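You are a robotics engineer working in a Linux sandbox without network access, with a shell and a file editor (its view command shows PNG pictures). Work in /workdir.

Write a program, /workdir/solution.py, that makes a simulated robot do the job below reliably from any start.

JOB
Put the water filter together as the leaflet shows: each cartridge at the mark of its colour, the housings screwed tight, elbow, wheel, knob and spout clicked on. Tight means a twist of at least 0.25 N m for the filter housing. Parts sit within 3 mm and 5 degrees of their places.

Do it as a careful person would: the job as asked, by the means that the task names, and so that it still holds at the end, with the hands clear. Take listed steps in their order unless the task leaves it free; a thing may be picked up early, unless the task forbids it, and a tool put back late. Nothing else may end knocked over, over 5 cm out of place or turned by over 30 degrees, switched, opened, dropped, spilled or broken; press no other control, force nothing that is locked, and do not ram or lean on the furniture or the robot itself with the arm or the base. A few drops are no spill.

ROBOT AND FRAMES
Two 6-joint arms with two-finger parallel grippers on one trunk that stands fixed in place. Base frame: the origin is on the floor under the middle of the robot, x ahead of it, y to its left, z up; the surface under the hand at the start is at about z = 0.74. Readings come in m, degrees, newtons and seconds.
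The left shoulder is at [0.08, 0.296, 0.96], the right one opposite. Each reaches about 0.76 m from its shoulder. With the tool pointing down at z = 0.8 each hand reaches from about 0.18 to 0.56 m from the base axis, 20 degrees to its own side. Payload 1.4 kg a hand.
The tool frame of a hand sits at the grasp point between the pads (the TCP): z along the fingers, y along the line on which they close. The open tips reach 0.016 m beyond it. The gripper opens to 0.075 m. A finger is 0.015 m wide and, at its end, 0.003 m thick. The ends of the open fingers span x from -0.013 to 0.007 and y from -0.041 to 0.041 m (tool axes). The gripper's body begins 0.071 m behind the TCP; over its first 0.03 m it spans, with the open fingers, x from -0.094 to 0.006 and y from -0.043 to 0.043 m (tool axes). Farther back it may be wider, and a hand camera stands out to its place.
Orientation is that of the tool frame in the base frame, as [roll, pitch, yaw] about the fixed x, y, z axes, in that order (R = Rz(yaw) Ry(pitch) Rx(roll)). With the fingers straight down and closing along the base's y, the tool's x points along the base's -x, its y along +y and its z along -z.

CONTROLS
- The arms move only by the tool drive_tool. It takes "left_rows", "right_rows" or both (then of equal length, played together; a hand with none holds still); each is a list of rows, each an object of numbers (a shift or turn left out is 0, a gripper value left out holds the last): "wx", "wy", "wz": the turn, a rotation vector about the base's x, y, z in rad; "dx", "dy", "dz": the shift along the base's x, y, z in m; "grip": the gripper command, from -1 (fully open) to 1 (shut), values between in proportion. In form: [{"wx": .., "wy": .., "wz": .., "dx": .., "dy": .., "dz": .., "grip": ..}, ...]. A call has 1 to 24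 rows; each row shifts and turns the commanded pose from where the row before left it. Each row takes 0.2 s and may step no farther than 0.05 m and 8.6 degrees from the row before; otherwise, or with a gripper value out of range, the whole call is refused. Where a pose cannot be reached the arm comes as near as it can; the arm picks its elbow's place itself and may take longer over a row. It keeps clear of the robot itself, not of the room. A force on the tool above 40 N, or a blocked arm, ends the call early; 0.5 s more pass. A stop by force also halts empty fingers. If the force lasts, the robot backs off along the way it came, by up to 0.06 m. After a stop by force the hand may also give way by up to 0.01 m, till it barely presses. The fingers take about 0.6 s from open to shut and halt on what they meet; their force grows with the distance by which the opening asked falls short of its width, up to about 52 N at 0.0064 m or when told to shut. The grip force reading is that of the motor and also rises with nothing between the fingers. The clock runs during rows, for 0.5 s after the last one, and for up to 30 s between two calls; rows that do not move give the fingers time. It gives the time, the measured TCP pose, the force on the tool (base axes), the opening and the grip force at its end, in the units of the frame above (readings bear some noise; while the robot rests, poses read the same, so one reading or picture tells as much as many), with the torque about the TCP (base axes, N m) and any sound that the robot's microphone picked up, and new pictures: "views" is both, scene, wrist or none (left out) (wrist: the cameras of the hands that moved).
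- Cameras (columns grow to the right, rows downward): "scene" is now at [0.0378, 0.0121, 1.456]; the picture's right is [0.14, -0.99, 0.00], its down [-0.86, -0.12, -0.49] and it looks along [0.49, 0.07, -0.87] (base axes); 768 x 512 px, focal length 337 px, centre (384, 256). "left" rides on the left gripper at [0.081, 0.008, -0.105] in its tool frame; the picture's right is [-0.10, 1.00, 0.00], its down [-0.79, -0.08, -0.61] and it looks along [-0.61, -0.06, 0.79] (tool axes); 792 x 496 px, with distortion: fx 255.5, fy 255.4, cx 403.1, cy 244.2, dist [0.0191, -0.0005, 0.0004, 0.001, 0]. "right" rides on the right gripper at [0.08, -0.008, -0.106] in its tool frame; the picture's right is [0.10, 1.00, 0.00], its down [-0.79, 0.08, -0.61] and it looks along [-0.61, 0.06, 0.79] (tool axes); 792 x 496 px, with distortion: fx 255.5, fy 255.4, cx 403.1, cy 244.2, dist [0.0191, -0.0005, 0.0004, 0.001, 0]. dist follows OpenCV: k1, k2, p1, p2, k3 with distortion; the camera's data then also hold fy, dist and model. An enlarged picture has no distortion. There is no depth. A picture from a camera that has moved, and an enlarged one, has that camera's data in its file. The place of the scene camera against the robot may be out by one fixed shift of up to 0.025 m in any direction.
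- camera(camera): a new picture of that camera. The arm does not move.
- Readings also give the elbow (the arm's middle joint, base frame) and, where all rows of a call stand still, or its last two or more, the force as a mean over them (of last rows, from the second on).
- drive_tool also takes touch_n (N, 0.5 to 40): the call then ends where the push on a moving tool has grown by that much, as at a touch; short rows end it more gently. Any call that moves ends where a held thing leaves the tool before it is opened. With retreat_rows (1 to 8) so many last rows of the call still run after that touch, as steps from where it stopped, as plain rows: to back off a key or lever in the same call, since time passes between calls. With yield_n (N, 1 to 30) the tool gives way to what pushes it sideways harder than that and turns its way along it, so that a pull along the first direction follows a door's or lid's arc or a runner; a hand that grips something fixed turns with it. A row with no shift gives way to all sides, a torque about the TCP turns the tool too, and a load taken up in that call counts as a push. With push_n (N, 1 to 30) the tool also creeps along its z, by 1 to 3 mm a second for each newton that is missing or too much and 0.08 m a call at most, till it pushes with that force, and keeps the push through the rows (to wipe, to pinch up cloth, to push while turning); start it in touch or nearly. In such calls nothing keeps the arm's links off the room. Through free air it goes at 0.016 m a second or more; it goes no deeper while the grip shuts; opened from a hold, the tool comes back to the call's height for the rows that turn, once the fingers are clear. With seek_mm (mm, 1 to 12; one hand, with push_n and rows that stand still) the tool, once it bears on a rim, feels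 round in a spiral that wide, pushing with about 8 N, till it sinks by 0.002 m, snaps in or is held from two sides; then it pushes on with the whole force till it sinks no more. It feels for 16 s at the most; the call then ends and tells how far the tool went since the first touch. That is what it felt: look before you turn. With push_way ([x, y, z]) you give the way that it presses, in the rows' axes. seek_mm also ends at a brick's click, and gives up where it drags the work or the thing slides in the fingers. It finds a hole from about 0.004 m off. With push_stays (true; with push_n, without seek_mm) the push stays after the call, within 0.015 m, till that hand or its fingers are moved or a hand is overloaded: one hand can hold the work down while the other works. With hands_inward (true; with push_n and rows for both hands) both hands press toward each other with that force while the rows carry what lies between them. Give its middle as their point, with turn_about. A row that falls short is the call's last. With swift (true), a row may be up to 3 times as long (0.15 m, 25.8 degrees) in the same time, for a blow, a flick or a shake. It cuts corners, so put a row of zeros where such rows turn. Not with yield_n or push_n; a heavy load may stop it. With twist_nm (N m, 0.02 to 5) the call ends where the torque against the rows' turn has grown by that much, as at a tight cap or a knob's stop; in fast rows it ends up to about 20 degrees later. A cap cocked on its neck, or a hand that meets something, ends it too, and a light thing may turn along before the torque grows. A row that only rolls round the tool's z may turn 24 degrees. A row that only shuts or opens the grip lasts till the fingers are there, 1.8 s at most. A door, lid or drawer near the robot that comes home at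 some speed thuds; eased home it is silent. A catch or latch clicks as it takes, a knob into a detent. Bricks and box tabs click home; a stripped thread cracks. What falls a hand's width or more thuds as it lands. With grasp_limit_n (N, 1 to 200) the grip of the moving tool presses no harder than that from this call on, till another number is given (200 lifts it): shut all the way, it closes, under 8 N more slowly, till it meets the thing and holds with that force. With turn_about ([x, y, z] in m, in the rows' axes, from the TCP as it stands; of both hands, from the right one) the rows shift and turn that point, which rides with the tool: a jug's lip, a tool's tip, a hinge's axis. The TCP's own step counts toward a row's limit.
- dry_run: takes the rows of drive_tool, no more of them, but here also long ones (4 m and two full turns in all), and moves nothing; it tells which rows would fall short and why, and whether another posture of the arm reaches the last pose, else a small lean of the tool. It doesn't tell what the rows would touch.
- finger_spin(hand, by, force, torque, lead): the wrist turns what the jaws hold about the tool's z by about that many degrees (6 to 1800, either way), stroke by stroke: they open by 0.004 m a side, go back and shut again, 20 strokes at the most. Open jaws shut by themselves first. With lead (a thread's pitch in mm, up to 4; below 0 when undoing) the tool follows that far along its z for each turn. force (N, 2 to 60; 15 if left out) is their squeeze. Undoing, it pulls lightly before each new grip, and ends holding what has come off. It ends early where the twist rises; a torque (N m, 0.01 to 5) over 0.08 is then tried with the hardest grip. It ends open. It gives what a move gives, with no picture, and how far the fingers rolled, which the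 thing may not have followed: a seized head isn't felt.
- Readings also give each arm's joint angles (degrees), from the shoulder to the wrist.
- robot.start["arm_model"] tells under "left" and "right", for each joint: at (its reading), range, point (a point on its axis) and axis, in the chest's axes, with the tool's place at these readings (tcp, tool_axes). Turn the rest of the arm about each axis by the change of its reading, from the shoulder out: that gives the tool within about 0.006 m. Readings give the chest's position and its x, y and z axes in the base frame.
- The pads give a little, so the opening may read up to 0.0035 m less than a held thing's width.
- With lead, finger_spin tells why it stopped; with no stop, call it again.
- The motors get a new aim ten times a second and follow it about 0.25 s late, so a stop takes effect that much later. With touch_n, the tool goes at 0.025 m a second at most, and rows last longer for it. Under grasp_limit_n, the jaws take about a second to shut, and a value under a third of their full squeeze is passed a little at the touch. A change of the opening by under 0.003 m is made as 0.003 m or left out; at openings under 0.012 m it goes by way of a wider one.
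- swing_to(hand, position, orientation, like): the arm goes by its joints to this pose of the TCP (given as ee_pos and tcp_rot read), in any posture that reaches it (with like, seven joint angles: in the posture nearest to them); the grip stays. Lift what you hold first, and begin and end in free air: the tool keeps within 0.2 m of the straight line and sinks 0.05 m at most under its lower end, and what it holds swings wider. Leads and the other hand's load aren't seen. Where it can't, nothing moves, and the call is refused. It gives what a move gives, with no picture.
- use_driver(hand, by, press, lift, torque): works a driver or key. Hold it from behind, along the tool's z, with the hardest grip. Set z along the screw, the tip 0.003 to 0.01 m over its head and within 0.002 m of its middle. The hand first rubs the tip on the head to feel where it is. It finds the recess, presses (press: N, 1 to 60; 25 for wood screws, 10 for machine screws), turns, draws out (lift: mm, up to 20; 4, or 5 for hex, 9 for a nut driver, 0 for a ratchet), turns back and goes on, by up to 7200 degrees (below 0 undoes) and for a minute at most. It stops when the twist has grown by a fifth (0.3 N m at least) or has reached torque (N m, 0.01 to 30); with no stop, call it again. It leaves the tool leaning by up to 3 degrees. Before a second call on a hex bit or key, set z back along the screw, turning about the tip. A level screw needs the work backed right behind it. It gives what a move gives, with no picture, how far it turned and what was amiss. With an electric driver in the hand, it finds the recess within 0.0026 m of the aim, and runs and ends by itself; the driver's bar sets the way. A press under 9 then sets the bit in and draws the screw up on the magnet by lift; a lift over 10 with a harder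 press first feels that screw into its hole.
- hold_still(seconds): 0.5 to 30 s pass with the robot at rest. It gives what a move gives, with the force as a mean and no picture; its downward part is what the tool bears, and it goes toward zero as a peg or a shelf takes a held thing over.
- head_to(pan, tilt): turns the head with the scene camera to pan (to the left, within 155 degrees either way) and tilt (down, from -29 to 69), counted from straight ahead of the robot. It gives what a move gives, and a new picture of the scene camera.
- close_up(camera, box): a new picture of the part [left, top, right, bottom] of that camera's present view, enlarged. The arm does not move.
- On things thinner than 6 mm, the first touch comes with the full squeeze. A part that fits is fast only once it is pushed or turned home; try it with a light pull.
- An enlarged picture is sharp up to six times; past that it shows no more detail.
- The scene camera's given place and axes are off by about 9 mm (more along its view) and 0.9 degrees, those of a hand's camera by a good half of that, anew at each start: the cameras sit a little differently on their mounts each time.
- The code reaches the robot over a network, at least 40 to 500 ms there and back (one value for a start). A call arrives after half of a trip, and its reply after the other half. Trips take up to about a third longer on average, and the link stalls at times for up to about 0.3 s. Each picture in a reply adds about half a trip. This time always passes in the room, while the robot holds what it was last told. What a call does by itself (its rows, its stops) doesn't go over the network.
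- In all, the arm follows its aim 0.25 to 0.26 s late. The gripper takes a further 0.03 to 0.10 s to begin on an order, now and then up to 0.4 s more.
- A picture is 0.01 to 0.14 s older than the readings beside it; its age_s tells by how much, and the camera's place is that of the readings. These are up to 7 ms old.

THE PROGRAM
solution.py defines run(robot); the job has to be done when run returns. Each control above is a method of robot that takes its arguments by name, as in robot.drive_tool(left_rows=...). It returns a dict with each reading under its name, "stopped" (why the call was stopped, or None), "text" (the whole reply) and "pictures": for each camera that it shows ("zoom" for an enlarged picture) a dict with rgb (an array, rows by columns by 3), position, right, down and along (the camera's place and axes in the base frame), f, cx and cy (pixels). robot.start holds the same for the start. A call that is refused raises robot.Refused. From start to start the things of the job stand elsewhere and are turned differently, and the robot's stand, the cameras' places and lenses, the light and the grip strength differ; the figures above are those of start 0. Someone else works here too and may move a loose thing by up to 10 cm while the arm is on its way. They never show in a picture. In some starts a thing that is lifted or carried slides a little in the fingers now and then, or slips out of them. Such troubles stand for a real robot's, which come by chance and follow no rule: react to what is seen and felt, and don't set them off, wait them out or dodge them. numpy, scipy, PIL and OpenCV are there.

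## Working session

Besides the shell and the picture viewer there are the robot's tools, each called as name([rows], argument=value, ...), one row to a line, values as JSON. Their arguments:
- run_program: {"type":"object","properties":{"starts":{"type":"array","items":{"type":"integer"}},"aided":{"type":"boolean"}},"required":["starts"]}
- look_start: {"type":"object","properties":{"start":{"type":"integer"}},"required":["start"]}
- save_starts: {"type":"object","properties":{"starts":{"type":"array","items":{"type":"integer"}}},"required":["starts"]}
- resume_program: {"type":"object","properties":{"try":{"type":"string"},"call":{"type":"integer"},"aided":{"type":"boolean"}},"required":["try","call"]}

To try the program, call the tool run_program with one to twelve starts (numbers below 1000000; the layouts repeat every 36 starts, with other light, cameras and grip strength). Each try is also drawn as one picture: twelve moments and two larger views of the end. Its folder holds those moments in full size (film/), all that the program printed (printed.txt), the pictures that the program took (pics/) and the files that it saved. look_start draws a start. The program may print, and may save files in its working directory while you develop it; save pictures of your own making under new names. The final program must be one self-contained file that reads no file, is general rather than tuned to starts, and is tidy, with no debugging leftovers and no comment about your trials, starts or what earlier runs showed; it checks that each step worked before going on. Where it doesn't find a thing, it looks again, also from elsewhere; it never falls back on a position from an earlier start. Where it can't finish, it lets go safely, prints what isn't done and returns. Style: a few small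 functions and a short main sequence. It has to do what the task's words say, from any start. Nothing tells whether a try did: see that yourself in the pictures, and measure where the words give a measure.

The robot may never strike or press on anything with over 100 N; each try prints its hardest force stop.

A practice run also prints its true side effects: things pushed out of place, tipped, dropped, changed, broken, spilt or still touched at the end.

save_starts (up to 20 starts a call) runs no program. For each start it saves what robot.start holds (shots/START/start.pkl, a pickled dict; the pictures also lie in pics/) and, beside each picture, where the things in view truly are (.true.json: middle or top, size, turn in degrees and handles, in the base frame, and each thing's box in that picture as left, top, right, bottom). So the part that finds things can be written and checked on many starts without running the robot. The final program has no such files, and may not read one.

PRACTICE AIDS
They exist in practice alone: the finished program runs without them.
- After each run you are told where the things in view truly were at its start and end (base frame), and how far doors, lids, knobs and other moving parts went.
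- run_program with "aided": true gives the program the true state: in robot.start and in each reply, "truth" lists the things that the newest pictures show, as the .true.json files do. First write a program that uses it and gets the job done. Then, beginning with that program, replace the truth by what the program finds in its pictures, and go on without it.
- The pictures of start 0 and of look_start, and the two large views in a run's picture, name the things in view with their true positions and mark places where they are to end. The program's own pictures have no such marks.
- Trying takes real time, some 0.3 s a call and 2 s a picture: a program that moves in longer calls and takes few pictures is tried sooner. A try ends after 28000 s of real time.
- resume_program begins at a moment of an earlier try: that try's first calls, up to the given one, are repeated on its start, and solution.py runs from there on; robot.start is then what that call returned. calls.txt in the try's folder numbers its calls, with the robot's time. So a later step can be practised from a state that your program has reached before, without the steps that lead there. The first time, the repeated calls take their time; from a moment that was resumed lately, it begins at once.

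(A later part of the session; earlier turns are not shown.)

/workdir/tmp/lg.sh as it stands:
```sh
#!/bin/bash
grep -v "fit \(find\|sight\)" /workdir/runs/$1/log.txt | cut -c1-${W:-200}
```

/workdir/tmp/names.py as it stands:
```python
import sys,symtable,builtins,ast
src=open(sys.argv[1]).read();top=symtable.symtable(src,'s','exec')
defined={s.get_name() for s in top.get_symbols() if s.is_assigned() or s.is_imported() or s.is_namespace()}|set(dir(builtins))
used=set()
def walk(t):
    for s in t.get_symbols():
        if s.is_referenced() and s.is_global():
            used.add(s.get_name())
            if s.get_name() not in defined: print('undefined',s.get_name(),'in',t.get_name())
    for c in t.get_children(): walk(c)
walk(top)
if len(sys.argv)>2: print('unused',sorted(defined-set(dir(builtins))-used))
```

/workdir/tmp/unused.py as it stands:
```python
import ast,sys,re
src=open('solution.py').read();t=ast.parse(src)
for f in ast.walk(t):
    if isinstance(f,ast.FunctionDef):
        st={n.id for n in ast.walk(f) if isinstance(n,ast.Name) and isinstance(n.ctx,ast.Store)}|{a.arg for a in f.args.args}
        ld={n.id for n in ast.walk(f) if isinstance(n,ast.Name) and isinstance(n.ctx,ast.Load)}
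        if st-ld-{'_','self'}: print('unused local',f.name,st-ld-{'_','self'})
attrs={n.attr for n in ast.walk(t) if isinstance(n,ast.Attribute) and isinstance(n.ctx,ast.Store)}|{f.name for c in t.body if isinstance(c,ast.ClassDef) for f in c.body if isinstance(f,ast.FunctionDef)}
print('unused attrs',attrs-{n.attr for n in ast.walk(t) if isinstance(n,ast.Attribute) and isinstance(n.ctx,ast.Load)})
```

```bash
cd /workdir && grep -h "checkpoint" runs/043_start1076/log.txt | tail -2; cp runs/043_start1076/ck12.pkl resume.pkl; sed -n 1,3p runs/043_start1076/calls.txt | cut -c1-200
```

```text
[1217 1684s] checkpoint 11 call 1217
[1273 1757s] checkpoint 12 call 1273
1 4.5 s drive_tool
2 8.8 s drive_tool
3 10.0 s head_to
```

resume_program(try="043_start1076", call=1273)

```text
start 1076: the program ran to its end; ended at 2013 s after 128 calls; force stops 0; side effects: none; picture: runs/044_start1076/film.png
truly, at the start (base frame, m): filter base middle [0.62, 0.054, 0.769], turned 84.0 degrees; sealing ring middle [0.469, 0.072, 0.756], turned -84.0 degrees; sediment cartridge middle [0.626, 0.365, 0.785], turned -110.0 degrees; sealing ring middle [0.478, -0.017, 0.756], turned -84.0 degrees; carbon cartridge middle [0.657, 0.471, 0.785], turned 108.0 degrees; sealing ring middle [0.487, -0.107, 0.756], turned -84.0 degrees; mineral cartridge middle [0.527, 0.335, 0.785], turned 100.0 degrees; filter housing middle [0.627, -0.212, 0.8], turned -77.0 degrees; filter housing middle [0.407, -0.329, 0.768], turned 169.0 degrees; filter housing middle [0.525, -0.353, 0.768], turned 34.0 degrees; inlet elbow middle [0.491, 0.206, 0.749], turned 128.0 degrees; month wheel middle [0.481, 0.278, 0.746], turned -151.0 degrees; flow knob middle [0.336, -0.155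, 0.751], turned -115.0 degrees; swan neck spout middle [0.73, -0.299, 0.829], turned 9.0 degrees
truly, at the end (base frame, m): filter base middle [0.62, 0.054, 0.769], turned 84.0 degrees; sealing ring middle [0.627, 0.124, 0.777], turned -103.0 degrees; sediment cartridge middle [0.611, -0.046, 0.82], turned -138.0 degrees; sealing ring middle [0.619, 0.038, 0.777], turned -103.0 degrees; carbon cartridge middle [0.619, 0.039, 0.82], turned 65.0 degrees; sealing ring middle [0.611, -0.046, 0.777], turned -66.0 degrees; mineral cartridge middle [0.627, 0.123, 0.82], turned 77.0 degrees; filter housing middle [0.627, 0.123, 0.839], turned -30.0 degrees; filter housing middle [0.611, -0.046, 0.839], turned -83.0 degrees; filter housing middle [0.619, 0.039, 0.839], turned 163.0 degrees; inlet elbow middle [0.575, -0.12, 0.792], turned 83.0 degrees; month wheel middle [0.632, -0.118, 0.782], turned -163.0 degrees; flow knob middle [0.664, 0.21, 0.786], turned -63.0 degrees; swan neck spout middle [0.644, 0.213, 0.86], turned 85.0 degrees
                                                                 ~~~~~~~~~~^^^^^^^
  File "solution.py", line 2097, in sits_right
    return thing.fast and (thing.kind.round or abs(turn_on(thing, thing.seat)) < 3.5 * DEG)
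                                                   ~~~~~~~^^^^^^^^^^^^^^^^^^^
  File "solution.py", line 1974, in turn_on
    return bearing((inv(thing.cell.base.X @ seat) @ thing.X)[:3, 0])
                        ~~~~~~~~~~~~~~~~~~^~~~~~
ValueError: matmul: Input operand 1 does not have enough dimensions (has 0, gufunc core with signature (n?,k),(k,m?)->(n?,m?) requires 1)
```

```bash
cd /workdir && W=170 tmp/lg.sh 044_start1076 | grep -v "  fit" | grep -v "^  " | tail -45
```

```text
[1287 1783s] gripped spout 7.7 err [-0.04  1.16 -0.37]
[1290 1787s] bring True h49 l78 [0.61 0.21 0.78]
[1306 1816s] match_turn best 0.0 [(0.76, 117, 0.5, 0.35), (0.82, 45, -0.1, 0.95), (0.72, 114, -0.2, 0.38), (0.83, 54, -0.3, 0.9)] TRUE {}
[1307 1823s] trued TRUE {}
[1308 1824s]    down 36 [ 0.01  1.   38.57] [-1.1 -2.7 -0.1]
[1309 1825s]    down 33 [ 0.62  1.54 38.57] [-0.6  0.6 -0.2]
[1310 1826s]    down 30 [ 0.49  0.84 33.57] [ 0.8 -0.8  0.5]
[1311 1827s]    down 27 [ 0.1   0.09 29.39] [ 2.6  1.8 -0.5]
[1312 1828s]    down 24 [ 0.05  0.96 27.88] [-3.8 -3.7  0.9]
[1313 1828s]    down 21 [ 0.33 -0.59 24.51] [ 0.3 -0.4 -0.6]
[1314 1829s]    down 18 [-1.12 -0.14 18.8 ] [-2.9 -3.4  0.1]
[1315 1830s]    down 15 [-0.52 -0.   18.7 ] [-2.5 -2.4  0. ]
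[1316 1831s]    down 12 [ 0.66  1.98 19.68] [3.4 2.7 1. ]
[1317 1832s]    down 9 [ 0.64  1.75 18.58] [ 0.5 -1.5  1.6]
[1318 1836s]    coaxed [-7.39 -5.6  -3.51] [-2.3 -0.8  2.3]
[1319 1837s]    relaxed [-5.89 -4.51 -1.04] [ 0.2 -0.1 -1. ]
[1335 1877s] match_turn best -6.0 [(0.88, 74, -6.0, 1.5), (0.79, 132, -6.2, 0.71), (0.8, 142, -6.1, 0.37), (0.84, 127, -6.1, 0.37)] TRUE {}
[1335 1877s] sight spout True -6.136015559370688 TRUE {}
[1335 1877s] press grip left h-12 l66 [ 0.  0. 54.]
[1346 1903s] gripped spout 16.799999999999997 err [0.37 0.35 0.49]
[1349 1903s] taken again -5.491056302410972 TRUE {}
[1361 1927s] match_turn best -2.0 [(0.4, 52, -1.9, 1.49), (0.67, 49, -0.7, 0.83), (0.69, 59, -1.7, 1.03), (0.79, 58, -1.1, 0.49)] TRUE {}
[1361 1927s] sight spout True -6.605030059012369 TRUE {}
[1362 1936s] set straight 0.06531272037320626 TRUE {}
[1374 1962s] match_turn best -2.0 [(0.58, 45, -1.3, 1.27), (0.64, 109, -1.0, 0.69), (0.42, 57, -1.6, 0.88), (0.61, 59, -0.7, 0.46)] TRUE {}
[1374 1962s] sight spout True -0.8962071447397931 TRUE {}
[1375 1970s] set straight -0.15362082636097132 TRUE {}
[1376 1972s] press 7.0 off [-1.45  0.87 -1.36] tilt [0.48 0.25 0.08] F [-1.3  0.5  7.9] M [ 0.01  0.07 -0.01] w 16.8
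[1377 1973s] press 8.5 off [-0.85  1.04 -1.65] tilt [ 0.47  0.33 -0.01] F [-0.6  0.4  7.4] M [ 0.03 -0.01  0.02] w 16.8
[1378 1974s] press 10.0 off [-0.18  0.7  -1.93] tilt [0.38 0.28 0.08] F [-1.3 -0.7  9.2] M [0.02 0.08 0.01] w 16.8
[1379 1975s] press 11.5 off [-0.33  0.47 -2.23] tilt [0.39 0.17 0.26] F [-1.7  0.  11. ] M [0.   0.09 0.01] w 16.8
[1380 1976s] press 13.0 off [ 0.45 -0.25 -2.58] tilt [-0.01  0.12  0.36] F [-4.1 -0.2 12.1] M [-0.02  0.15  0.03] w 16.8
[1381 1977s] press 14.5 off [ 0.82 -0.21 -2.99] tilt [0.18 0.26 0.28] F [-5.3  0.5 12. ] M [-0.03  0.11 -0.01] w 16.8
[1382 1978s] press 16.0 off [-1.49 -0.85 -2.99] tilt [0.07 0.35 0.2 ] F [-5.8  1.1 13.5] M [ 0.06  0.12 -0.02] w 16.8
[1383 1979s] press 17.5 off [-3.33 -1.94 -3.79] tilt [ 0.05  0.5  -0.07] F [-6.1  3.  13.8] M [0.09 0.07 0.04] w 16.8
[1384 1980s] press 19.0 off [-5.39 -3.04 -3.86] tilt [-0.28  0.75 -0.31] F [-5.7  5.2 14.6] M [0.27 0.14 0.01] w 16.8
[1385 1981s]   !! drive_tool None {'heard': 'snap'}
[1385 1981s] press 20.5 off [-5.67 -2.18 -5.94] tilt [-0.09  0.86 -0.59] F [-5.8  6.8 15.7] M [ 0.32 -0.11 -0.02] w 17.0
[1387 1984s] relaxed off [-1.07 -5.09 -0.72] tilt [-1.01  0.04  0.36] F [-3.8  2.   3.6] M [ 0.01  0.18 -0.1 ] w 16.8
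[1401 2012s] match_turn best 2.0 [(0.74, 57, 1.8, 1.44), (0.73, 131, 2.4, 0.84), (0.79, 110, 0.8, 0.85), (0.84, 122, 0.7, 0.35)] TRUE {}
[1401 2012s] sight spout True 0.831313015910134 TRUE {}
[1401 2012s] Traceback (most recent call last):
ValueError: matmul: Input operand 1 does not have enough dimensions (has 0, gufunc core with signature (n?,k),(k,m?)->(n?,m?) requires 1)

[1401 2012s] cpu 46.924136514
```

```bash
cd /workdir && rm -f resume.pkl && python final.py && python tmp/names.py solution.py x; python tmp/unused.py; awk 'length>120' solution.py | wc -l; wc -l solution.py; sed -n 1,520p solution.py
```

```text
unused ['run']
unused attrs set()
0
2098 solution.py
"""Puts the water filter together as its leaflet shows.

The parts are found by fitting their known shapes to the pictures, after each arm has been calibrated on the filter's
base. Every step is checked by sight, sound or torque, and after a setback it is begun anew. The main sequence is run().
"""
import copy
import itertools
import math
from contextlib import suppress
from functools import partial

import cv2
import numpy as np
from scipy.optimize import least_squares
from scipy.spatial import ConvexHull
from scipy.spatial.transform import Rotation

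# ---------------------------------------------------------------- geometry (most of it also takes stacks)

UP = np.array([0.0, 0.0, 1.0])
MM, DEG = 0.001, math.pi / 180
TABLE = 0.74
inv = np.linalg.inv


def norm(v):
    return np.linalg.norm(v, axis=-1)


def unit(v):
    v = np.asarray(v, float)
    return v / (norm(v)[..., None] + 1e-12)


def about(axis, angle):
    angle, i, j = np.asarray(angle, float), (axis + 1) % 3, (axis + 2) % 3
    R = np.zeros(angle.shape + (3, 3))
    R[..., axis, axis] = 1
    R[..., i, i] = R[..., j, j] = np.cos(angle)
    R[..., j, i], R[..., i, j] = np.sin(angle), -np.sin(angle)
    return R


rx, ry, rz = (partial(about, axis) for axis in range(3))


def rot(w):
    return cv2.Rodrigues(np.asarray(w, float))[0]


def rotvec(R):
    return Rotation.from_matrix(R).as_rotvec()


def pose(R=np.eye(3), p=(0, 0, 0)):
    p = np.asarray(p, float)
    T = np.zeros(np.broadcast_shapes(R.shape[:-2], p.shape[:-1]) + (4, 4))
    T[..., :3, :3], T[..., :3, 3], T[..., 3, 3] = R, p, 1
    return T


def shift(x, y, z):
    """A shift given in mm."""
    return pose(p=np.array([x, y, z]) * MM)


def raised(T, height):
    return pose(p=UP * height) @ T


def upright(T):
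    """Pose T without its tilt."""
    return pose(rz(bearing(T[:3, 0])), T[:3, 3])


def apply(T, points):
    points = np.asarray(points, float)
    return points @ T[..., :3, :3].swapaxes(-1, -2) + (T[..., :3, 3] if points.ndim == 1 else T[..., None, :3, 3])


def nudged(T, step, pivot):
    """T shifted by step[:3] and turned by step[3:] about the pivot."""
    R = rot(step[3:])
    return pose(R, pivot + step[:3] - R @ pivot) @ T


def step_between(A, B, pivot):
    """The step with which nudged() takes A to B."""
    D = B @ inv(A)
    moved = np.einsum("...ij,...j->...i", D[..., :3, :3], pivot) + D[..., :3, 3]
    return np.concatenate([moved - pivot, rotvec(D[..., :3, :3])], -1)


def wrap(a):
    return (a + math.pi) % (2 * math.pi) - math.pi


def bearing(v):
    return np.arctan2(v[..., 1], v[..., 0])


def angle_between(a, b):
    return math.atan2(norm(np.cross(a, b)), np.dot(a, b))


def turn_onto(a, b):
    """The shortest rotation that takes direction a to direction b."""
    return rot(unit(np.cross(a, b) + 1e-9) * angle_between(a, b))


def circle(count):
    return np.arange(count) * 2 * math.pi / count


def tool_axes(heading, lean=0.0):
    """Fingers down and closing level, their tips leaning towards the heading, away from the camera."""
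    return rz(heading) @ ry(-np.asarray(lean)) @ np.diag([-1.0, 1.0, -1.0])


# ---------------------------------------------------------------- arm kinematics

SIDE = {"left": 1, "right": -1}
FOOT = {hand: np.array([0.06, 0.3 * side, 0.96]) for hand, side in SIDE.items()}
UPPER, FORE, FORE_BEND = 0.264, math.hypot(0.245, 0.06), math.atan2(0.06, 0.245)
WRIST, HAND = 0.074, np.array([0.044, 0.0, 0.1663])
TOOL0 = np.array([[0.0, 0, 1], [0, 1, 0], [-1, 0, 0]])
Q_LOW = np.radians([-140, -88, 2, -88, -88, -118])
Q_HIGH = np.radians([140, 118, 175, 88, 88, 118])


def forward(hand, q):
    """The tool's pose, and a point and the axis of each joint."""
    q = np.moveaxis(q, -1, 0)
    A = rz(q[0])
    shoulder = FOOT[hand] + 0.02 * A[..., 0]
    elbow = shoulder + UPPER * (A @ ry(q[1]))[..., 2]
    B = A @ ry(q[1] + q[2] - math.pi / 2)
    wrist = elbow + B @ [0.245, 0, 0.06]
    C = B @ ry(q[3])
    cross = wrist + WRIST * C[..., 0]
    R = C @ rz(q[4]) @ rx(q[5]) @ TOOL0
    points = np.stack([shoulder - 0.02 * A[..., 0], shoulder, elbow, wrist, cross, cross], -2)
    axes = np.stack([A[..., 2], A[..., 1], A[..., 1], A[..., 1], C[..., 2], R[..., 2]], -2)
    return pose(R, cross + R @ HAND), points, axes


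def inverse(hand, T):
    """Joint angles for a tool pose, elbow up; beyond the arm's length the elbow comes out straight."""
    R = T[..., :3, :3]
    w = T[..., :3, 3] - R @ HAND - FOOT[hand]
    heading = bearing(w)
    M = rz(-heading) @ R @ TOOL0.T
    pitch = np.arctan2(-M[..., 2, 0], M[..., 0, 0])
    r = norm(w[..., :2]) - 0.02 - WRIST * np.cos(pitch)
    z = w[..., 2] + WRIST * np.sin(pitch)
    bend = np.arccos(((r * r + z * z - UPPER ** 2 - FORE ** 2) / (2 * UPPER * FORE)).clip(-1, 1))
    shoulder = np.arctan2(r, z) - np.arctan2(FORE * np.sin(bend), UPPER + FORE * np.cos(bend))
    elbow = bend + FORE_BEND
    return np.stack([heading, shoulder, elbow, wrap(pitch - shoulder - elbow + math.pi / 2),
                     np.arcsin(M[..., 1, 0].clip(-1, 1)), np.arctan2(-M[..., 1, 2], M[..., 1, 1])], -1)


def margin(q):
    """How far (rad) the nearest joint is from its stop, or the elbow from straight."""
    return np.minimum(np.minimum(q - Q_LOW, Q_HIGH - q).min(-1), (q[..., 2] - FORE_BEND) * 0.5 - 0.12)


def torques(hand, q, force, point):
    """The joint torques that exert a force at a point of the tool."""
    T, points, axes = forward(hand, q)
    return (np.cross(apply(T, point)[..., None, :] - points, force) * axes).sum(-1)


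def pose_of(reading, hand):
    R = Rotation.from_euler("xyz", reading[hand + "_tcp_rot"], degrees=True).as_matrix()
    return pose(R, reading[hand + "_ee_pos"])


# ---------------------------------------------------------------- shapes

# An edge's cue is the mix of log colours that is higher on the thing's side of it; ANY takes every contrast.
ANY, LIGHT, DARK, RED, GREEN, BLUE, YELLOW = range(7)
CUES = np.array([[0, 0, 0], [0.6, 0.3, 0.1], [-0.33, -0.34, -0.33], [1, -1, 0], [-0.6, 1.2, -0.6],
                 [-1, 0, 0.7], [1, 0, -1]], np.float32)


class Tube:
    """A solid or hollow cylinder along the z of its frame, sized in mm."""

    def __init__(self, z0, z1, outer, inner=0.0, at=np.eye(4)):
        self.back, (self.z0, self.z1, self.outer, self.inner) = inv(at), np.array([z0, z1, outer, inner]) * MM
        heights = np.linspace(self.z0, self.z1, 2 + int((z1 - z0) / 20))
        rim = rz(circle(12 if outer > 5 else 4))[..., 0] * self.outer
        self.corners = apply(at, np.vstack([rim + z * UP for z in heights]))

    def hides(self, points, eye):
        p = apply(self.back, points)
        d = apply(self.back, eye) - p
        dz = np.where(np.abs(d[:, 2]) < 1e-9, 1e-9, d[:, 2])
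        t = np.sort([(self.z0 + 0.3 * MM - p[:, 2]) / dz, (self.z1 - 0.3 * MM - p[:, 2]) / dz], axis=0).clip(0, 1)
        a, b, c = (d[:, :2] ** 2).sum(1) + 1e-12, (p[:, :2] * d[:, :2]).sum(1), (p[:, :2] ** 2).sum(1)

        def within(r):
            root = np.sqrt(np.maximum(b * b - a * (c - r * r), 0))
            return np.maximum(np.minimum((root - b) / a, t[1]) - np.maximum((-root - b) / a, t[0]), 0)

        hollow = within(self.inner + 0.3 * MM) if self.inner else 0
        return within(self.outer - 0.3 * MM) - hollow > 1e-5

    def distance(self, points):
        p = apply(self.back, points)
        r = np.hypot(p[:, 0], p[:, 1])
        a = np.maximum(r - self.outer, (self.inner or -1) - r)
        b = np.maximum(self.z0 - p[:, 2], p[:, 2] - self.z1)
        return np.hypot(np.maximum(a, 0), np.maximum(b, 0)) + np.minimum(np.maximum(a, b), 0)


class Block:
    """The convex hull of some points given in mm."""

    def __init__(self, corners):
        self.corners = np.array(corners, float) * MM
        self.planes = np.unique(ConvexHull(self.corners).equations.round(6), axis=0)

    def hides(self, points, eye):
        start = points @ self.planes[:, :3].T + self.planes[:, 3]
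        rate = self.planes[:, :3] @ eye + self.planes[:, 3] - start
        t = -start / np.where(np.abs(rate) < 1e-12, 1e-12, rate)
        return np.where(rate < 0, t, 0).max(1) + 1e-4 < np.where(rate >= 0, t, 1).min(1).clip(max=1)

    def distance(self, points):
        return (points @ self.planes[:, :3].T + self.planes[:, 3]).max(1)


def lattice(xs, ys, zs):
    return np.stack(np.meshgrid(xs, ys, zs), -1).reshape(-1, 3)


def box(xs, ys, zs):
    return Block(lattice(xs, ys, zs))


class Shape:
    """The edges that a thing shows, and the solids that hide other edges or stand in a hand's way."""

    def __init__(self, *solids):
        self.rims, self.walls, self.lines, self.solids = [], [], [], list(solids)

    def lathe(self, profile, cue, at=np.eye(4), creases=(), skip=()):
        """A turned surface. Its profile (radius, height in mm) runs upwards on the outside."""
        p = np.array(profile, float) * MM
        normals = unit(np.diff(p, axis=0)[:, ::-1] * [1, -1])
        for i, n in enumerate(normals):
            if n[0] > 0.5 and norm(p[i + 1] - p[i]) > 2.5 * MM:
                self.walls.append((at, p[i], p[i + 1], n, cue))
            if i and i not in skip:
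                self.rims.append((at, p[i], normals[i - 1], n, cue, dict(creases).get(i)))
        return self

    def band(self, radius, height, side, cue):
        """A change of colour round a cylinder; the cue's colour lies above it (side 1) or below (-1)."""
        normals = np.array([[1, side * 1e-3], [1, 0]])
        self.rims.append((np.eye(4), np.array([radius, height]) * MM, *normals, None, cue))
        return self

    def line(self, a, b, out, cue, faces=None, rounding=0.0):
        """A straight edge; with two face normals it shows only as an outline."""
        self.lines.append((np.array(a) * MM, np.array(b) * MM, unit(out), cue, faces, rounding * MM))
        return self

    def frame(self, middle, half, inset, cue, side=None, rounding=0.0):
        """The sides of a level rectangle; with side 1 or -1 they are the top or bottom edges of a slab."""
        for out in rz(circle(4))[..., 0]:
            way = np.cross(UP, out)
            at, way = middle + out * (np.abs(out[:2]) @ half), way * (np.abs(way[:2]) @ half - inset)
            self.line(at - way, at + way, out + UP * (side or 0), cue, side and (out, UP * side), rounding)
        return self

    def corners(self):
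        return np.vstack([solid.corners for solid in self.solids])

    def edges(self, eye, pitch):
        """Points about `pitch` (rad) apart on the edges seen from the eye: place, tangent, outward, cue."""
        found = [np.zeros((0, 10))]

        def add(at, p, tangent, out, cue):
            rows = np.empty((len(p), 10))
            rows[:, :3], rows[:, 9] = apply(at, p), cue
            rows[:, 3:6], rows[:, 6:9] = tangent @ at[:3, :3].T, out @ at[:3, :3].T
            found.append(rows)

        def spread(a, b, e):
            n = int(min(60, max(2, norm(unit(a - e) - unit(b - e)) / pitch)))
            return a + (b - a) * ((np.arange(n) + 0.7) / (n + 0.4))[:, None]

        for at, (r, z), n0, n1, cue, crease in self.rims:
            e = apply(inv(at), eye)
            radial = rz(circle(int(min(90, max(10, 5.5 * r / norm(e - z * UP) / pitch)))))[..., 0]
            p, tangent = radial * r + z * UP, radial[:, [1, 0, 2]] * [-1, 1, 0]
            sight = unit(e - p)
            f0, f1 = [(sight * radial).sum(1) * n[0] + sight[:, 2] * n[1] for n in (n0, n1)]
            if cue is not None and n0[0] * n1[1] - n0[1] * n1[0] > 0:
                k = f0 * f1 < 0
                add(at, p[k], tangent[k], radial[k] * (n0 + n1)[0] + UP * (n0 + n1)[1], cue)
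            if crease is not None:
                k = np.minimum(f0, f1) > 0.1
                add(at, p[k], tangent[k], radial[k] * (n1 - n0)[0] + UP * (n1 - n0)[1], crease)
        for at, (r0, z0), (r1, z1), n, cue in self.walls:
            e = apply(inv(at), eye)
            c = (n[0] * r0 - n[1] * (e[2] - z0)) / (n[0] * math.hypot(e[0], e[1]) + 1e-9)
            for t in (bearing(e) + math.acos(c), bearing(e) - math.acos(c)) if abs(c) < 1 else ():
                radial = np.array([math.cos(t), math.sin(t), 0])
                a, b = radial * r0 + z0 * UP, radial * r1 + z1 * UP
                add(at, spread(a, b, e), unit(b - a), radial, cue)
        for a, b, out, cue, faces, rounding in self.lines:
            if faces is None or (faces[0] @ (eye - a)) * (faces[1] @ (eye - a)) < 0:
                n = unit(np.cross(b - a, eye - a)) if rounding else out
                add(np.eye(4), spread(a, b, eye) + n * np.sign(n @ out) * rounding, unit(b - a), out, cue)
        return np.vstack(found)


def hidden(bodies, points, eye):
    """Which points the bodies, a shape and its pose each, hide from the eye."""
    mask = np.zeros(len(points), bool)
    for shape, T in bodies:
        back = inv(T)
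        p, e = apply(back, points), apply(back, eye)
        for solid in shape.solids:
            mask |= solid.hides(p, e)
    return mask


def gaps(bodies, points, reach=0.11):
    """The distance of each point from the nearest body, up to the reach."""
    flat = points.reshape(-1, 3)
    gap = np.full(len(flat), reach)
    for shape, T in bodies:
        corners = apply(T, shape.corners())
        near = np.flatnonzero(((flat > corners.min(0) - reach) & (flat < corners.max(0) + reach)).all(1))
        if len(near):
            p = apply(inv(T), flat[near])
            gap[near] = np.min([gap[near]] + [solid.distance(p) for solid in shape.solids], 0)
    return gap.reshape(points.shape[:-1])


# ---------------------------------------------------------------- fitting shapes to pictures


def camera_pose(picture):
    R = np.array([picture["right"], picture["down"], picture["along"]]).T
    return pose(Rotation.from_matrix(R).as_matrix(), picture["position"])


class Lens:
    """A camera at a pose."""

    def __init__(self, picture, T):
        self.T, self.eye = T, T[:3, 3]
        self.f = np.array([picture["f"], picture.get("fy", picture["f"])])
        self.centre = np.array([picture["cx"], picture["cy"]]) - 0.5
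        self.dist = picture.get("dist", [0] * 4)[:4]
        self.size = np.array(picture["rgb"].shape[1::-1])

    def pixels(self, points):
        p = (np.asarray(points) - self.eye) @ self.T[:3, :3]
        x, y = np.moveaxis(p[..., :2] / np.maximum(p[..., 2:], 1e-4), -1, 0).clip(-3, 3)
        k1, k2, p1, p2 = self.dist
        r = x * x + y * y
        k = 1 + k1 * r + k2 * r * r
        return np.stack([x * k + 2 * p1 * x * y + p2 * (r + 2 * x * x),
                         y * k + p1 * (r + 2 * y * y) + 2 * p2 * x * y], -1) * self.f + self.centre

    def shows(self, points, border=4):
        uv = self.pixels(points)
        return ((uv > border) & (uv < self.size - 1 - border)).all(-1)


class View(Lens):
    """A picture, and the bodies that hid things when it was taken."""

    def __init__(self, picture, T, screens=()):
        super().__init__(picture, T)
        self.picture, self.screens = picture, list(screens)
        self.log = np.log(cv2.GaussianBlur(picture["rgb"].astype(np.float32), (0, 0), 0.9) + 12)

    def behind(self, bodies):
        view = copy.copy(self)
        view.screens = self.screens + bodies
        return view


def sample(image, uv):
    uv = np.asarray(uv, np.float32)
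    return cv2.remap(image, uv[..., 0], uv[..., 1], cv2.INTER_LINEAR, borderMode=cv2.BORDER_REPLICATE)


class Trace:
    """The visible edge points of a shape in a view, and how they move when the shape does."""

    def __init__(self, view, shape, X, pivot):
        e = shape.edges(apply(inv(X), view.eye), 6 / view.f[0])
        p = apply(X, e[:, :3])
        keep = view.shows(p)
        keep[keep] = ~hidden([(shape, X)] + view.screens, p[keep], view.eye)
        e, p = e[keep], p[keep]
        self.view, self.points, self.cue, self.uv = view, p, e[:, 9].astype(int), view.pixels(p)
        slope = np.stack([view.pixels(p + d) - self.uv for d in np.eye(3) * 1e-5], -1) / 1e-5
        along, out = [np.einsum("nij,nj->ni", slope, e[:, k:k + 3] @ X[:3, :3].T) for k in (3, 6)]
        normal = unit(along[:, ::-1] * [1, -1])
        self.normal = normal * np.where((normal * out).sum(1) < 0, -1, 1)[:, None]
        self.motion = np.concatenate([slope, np.cross((p - pivot)[:, None], slope)], -1)
        self.J = np.einsum("ni,nij->nj", self.normal, self.motion)

    def match(self, reach):
        """For each point the offset (px) of the best edge along its normal, and how clear that edge is."""
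        n = len(self.uv)
        if n == 0:
            return np.zeros(0), np.zeros(0)
        s = np.arange(-math.ceil(reach) - 2, math.ceil(reach) + 2.1, 0.5)
        line = self.uv[:, None] + self.normal[:, None] * s[:, None]
        aside = self.normal[:, None, ::-1] * [1, -1]
        colours = sum(sample(self.view.log, line + aside * k) for k in (-1.5, 0, 1.5)) / 3
        step, s = colours[:, :-4] - colours[:, 4:], s[2:-2]
        strength = np.where(self.cue[:, None] == ANY, norm(step) * 0.6, np.einsum("nsc,nc->ns", step, CUES[self.cue]))
        a, b, c = strength[:, :-2], strength[:, 1:-1], strength[:, 2:]
        clear = np.where((b >= a) & (b > c), np.maximum(b, 0) ** 2 / (b * b + 0.06 ** 2), 0)
        rank = clear * np.maximum(b, 0) ** 0.3 * np.exp(-(s[1:-1] / reach) ** 2)
        best = np.arange(n), rank.argmax(1)
        a, b, c = a[best], b[best], c[best]
        return s[1:-1][best[1]] + (0.25 * (a - c) / np.minimum(a - 2 * b + c, -1e-9)).clip(-0.5, 0.5), clear[best]


def edge_maps(view, kinds, low, high, scale):
    """For each (cue, direction in eighths of a turn) how clear such an edge is at each place of a shrunk crop."""
    crop = cv2.resize(view.log[low[1]:high[1], low[0]:high[0]], None, fx=scale, fy=scale, interpolation=cv2.INTER_AREA)
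    gx, gy = [cv2.Sobel(crop, cv2.CV_32F, *d, scale=0.25) for d in ((1, 0), (0, 1))]
    maps = []
    for cue, k in kinds:
        c, s = math.cos(k * math.pi / 4), math.sin(k * math.pi / 4)
        if cue == ANY:
            across, along = [norm(g) * np.float32(0.6) for g in (gx * c + gy * s, gy * c - gx * s)]
        else:
            x, y = gx @ CUES[cue], gy @ CUES[cue]
            across, along = x * c + y * s, np.abs(y * c - x * s)
        g = np.maximum(across - along * 0.8, 0) ** 2
        maps.append(g / (g + 0.06 ** 2))
    return maps


def search(trace, spread):
    """The step, within about three times the spread, that lays the trace best on edges, and how well it does."""
    rng = np.random.default_rng(0)
    pick = rng.permutation(len(trace.uv))[:220]
    uv, motion = trace.uv[pick], trace.motion[pick] @ spread
    sway = np.median(np.sqrt((motion ** 2).sum((1, 2))))
    scale = min(1.0, max(7 / sway, 70 / np.ptp(uv, axis=0).max().clip(1)))
    low = np.maximum(uv.min(0) - 3 * sway - 8, 0).astype(int)
    high = np.minimum(uv.max(0) + 3 * sway + 8, trace.view.size).astype(int)
    way = np.round(bearing(-trace.normal[pick]) * 4 / math.pi).astype(int) % 8
    kinds, which = np.unique(np.c_[trace.cue[pick], way], axis=0, return_inverse=True)
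    maps = edge_maps(trace.view, kinds, low, high, scale)
    uv, motion = (uv - low + 0.5) * scale, (motion * scale).reshape(-1, 6)
    tries, noise = rng.normal(size=(2500, 6)) * 1.2, 0.45
    for width in (7, 5, 3, 3, 1):
        disc = cv2.getStructuringElement(cv2.MORPH_ELLIPSE, (width, width))
        soft = np.array([cv2.GaussianBlur(cv2.dilate(m, disc), (0, 0), 0.3 * width + 0.5) for m in maps])
        at = (uv + (tries @ motion.T).reshape(len(tries), -1, 2)).astype(np.int32)
        rows, columns = at[..., 1].clip(0, soft.shape[1] - 1), at[..., 0].clip(0, soft.shape[2] - 1)
        score = soft[which.ravel(), rows, columns].mean(1)
        best = tries[np.argsort(0.004 * (tries ** 2).sum(1) - score)[:40]]
        tries = np.vstack([best, best.repeat(30, 0) + rng.normal(size=(1200, 6)) * noise])
        noise *= 0.55
    return spread @ best[0], score.max()


def doubt(shifts, turns, axes=np.eye(3)):
    """A spread of poses: so many mm along, and degrees about, the given axes."""
    return np.kron(np.eye(2), axes) * np.r_[np.broadcast_to(shifts, 3) * MM, np.broadcast_to(turns, 3) * DEG]


class Fit:
    """The pose X of a shape that lays its edges on those in the views, near the guess within the spread.

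    Its share is the part of the edge points that found an edge in the first view.
    """

    def __init__(self, shape, guess, views, pivot, spread):
        self.X, self.pivot, self.share, self.count = guess, pivot, 0.0, 0
        self.covariance = spread @ spread.T
        prior = np.diag([0.0] * 6 + [1 / (0.1 * MM) ** 2])
        prior[:6, :6] = inv(self.covariance)
        X, step = guess, np.zeros(7)
        for reach in (8, 5, 3, 2, 2):
            traces = [Trace(view, shape, X, pivot) for view in views]
            if len(traces[0].uv) < 12:
                return
            if reach == 8:
                X = nudged(X, search(traces[0], spread)[0], pivot)
                continue
            offset, clear = np.concatenate([t.match(reach) for t in traces], axis=1)
            # The seventh unknown is by how much all edges lie further out than drawn.
            J = np.vstack([np.c_[t.J, t.view.f[0] / norm(t.points - t.view.eye)] for t in traces])
            away, step[:6] = np.r_[step_between(guess, X, pivot), 0], 0
            for tolerance in (0.6 * reach, 0.4 * reach, 0.3 * reach):
                weight = 0.3 * clear / (1 + ((offset - J @ step) / tolerance) ** 2) ** 2
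                covariance = inv(J.T @ (J * weight[:, None]) + prior)
                step = covariance @ (J.T @ (weight * offset) - prior @ away)
            X = nudged(X, step[:6], pivot)
        self.X, self.covariance, self.count = X, covariance[:6, :6], len(traces[0].uv)
        met = (np.abs(offset - J @ step) < np.hypot(1.3, 0.35 * MM * J[:, 6])) & (clear > 0.3)
        self.share = float(met[:self.count].mean())


# ---------------------------------------------------------------- the kit (sizes in mm, z up as mounted)

DECK, SLACK = 35, 8 * MM
NECKS = (-100, -15, 70)
# Colours are lightness, red less green and blue less green, in logs and counted from the table's.
WHITE, BLACK, GREY, WOOD = (0.45, 0.13, -0.11), (-0.8, 0.1, -0.06), (-0.1, 0.12, -0.07), (-0.2, 0.37, -0.41)
LEAF, NAVY, SCARLET, LEMON = (-0.5, -0.41, -0.46), (-0.65, -0.14, 0.23), (-0.46, 0.75, -0.34), (-0.05, 0.3, -0.95)
```

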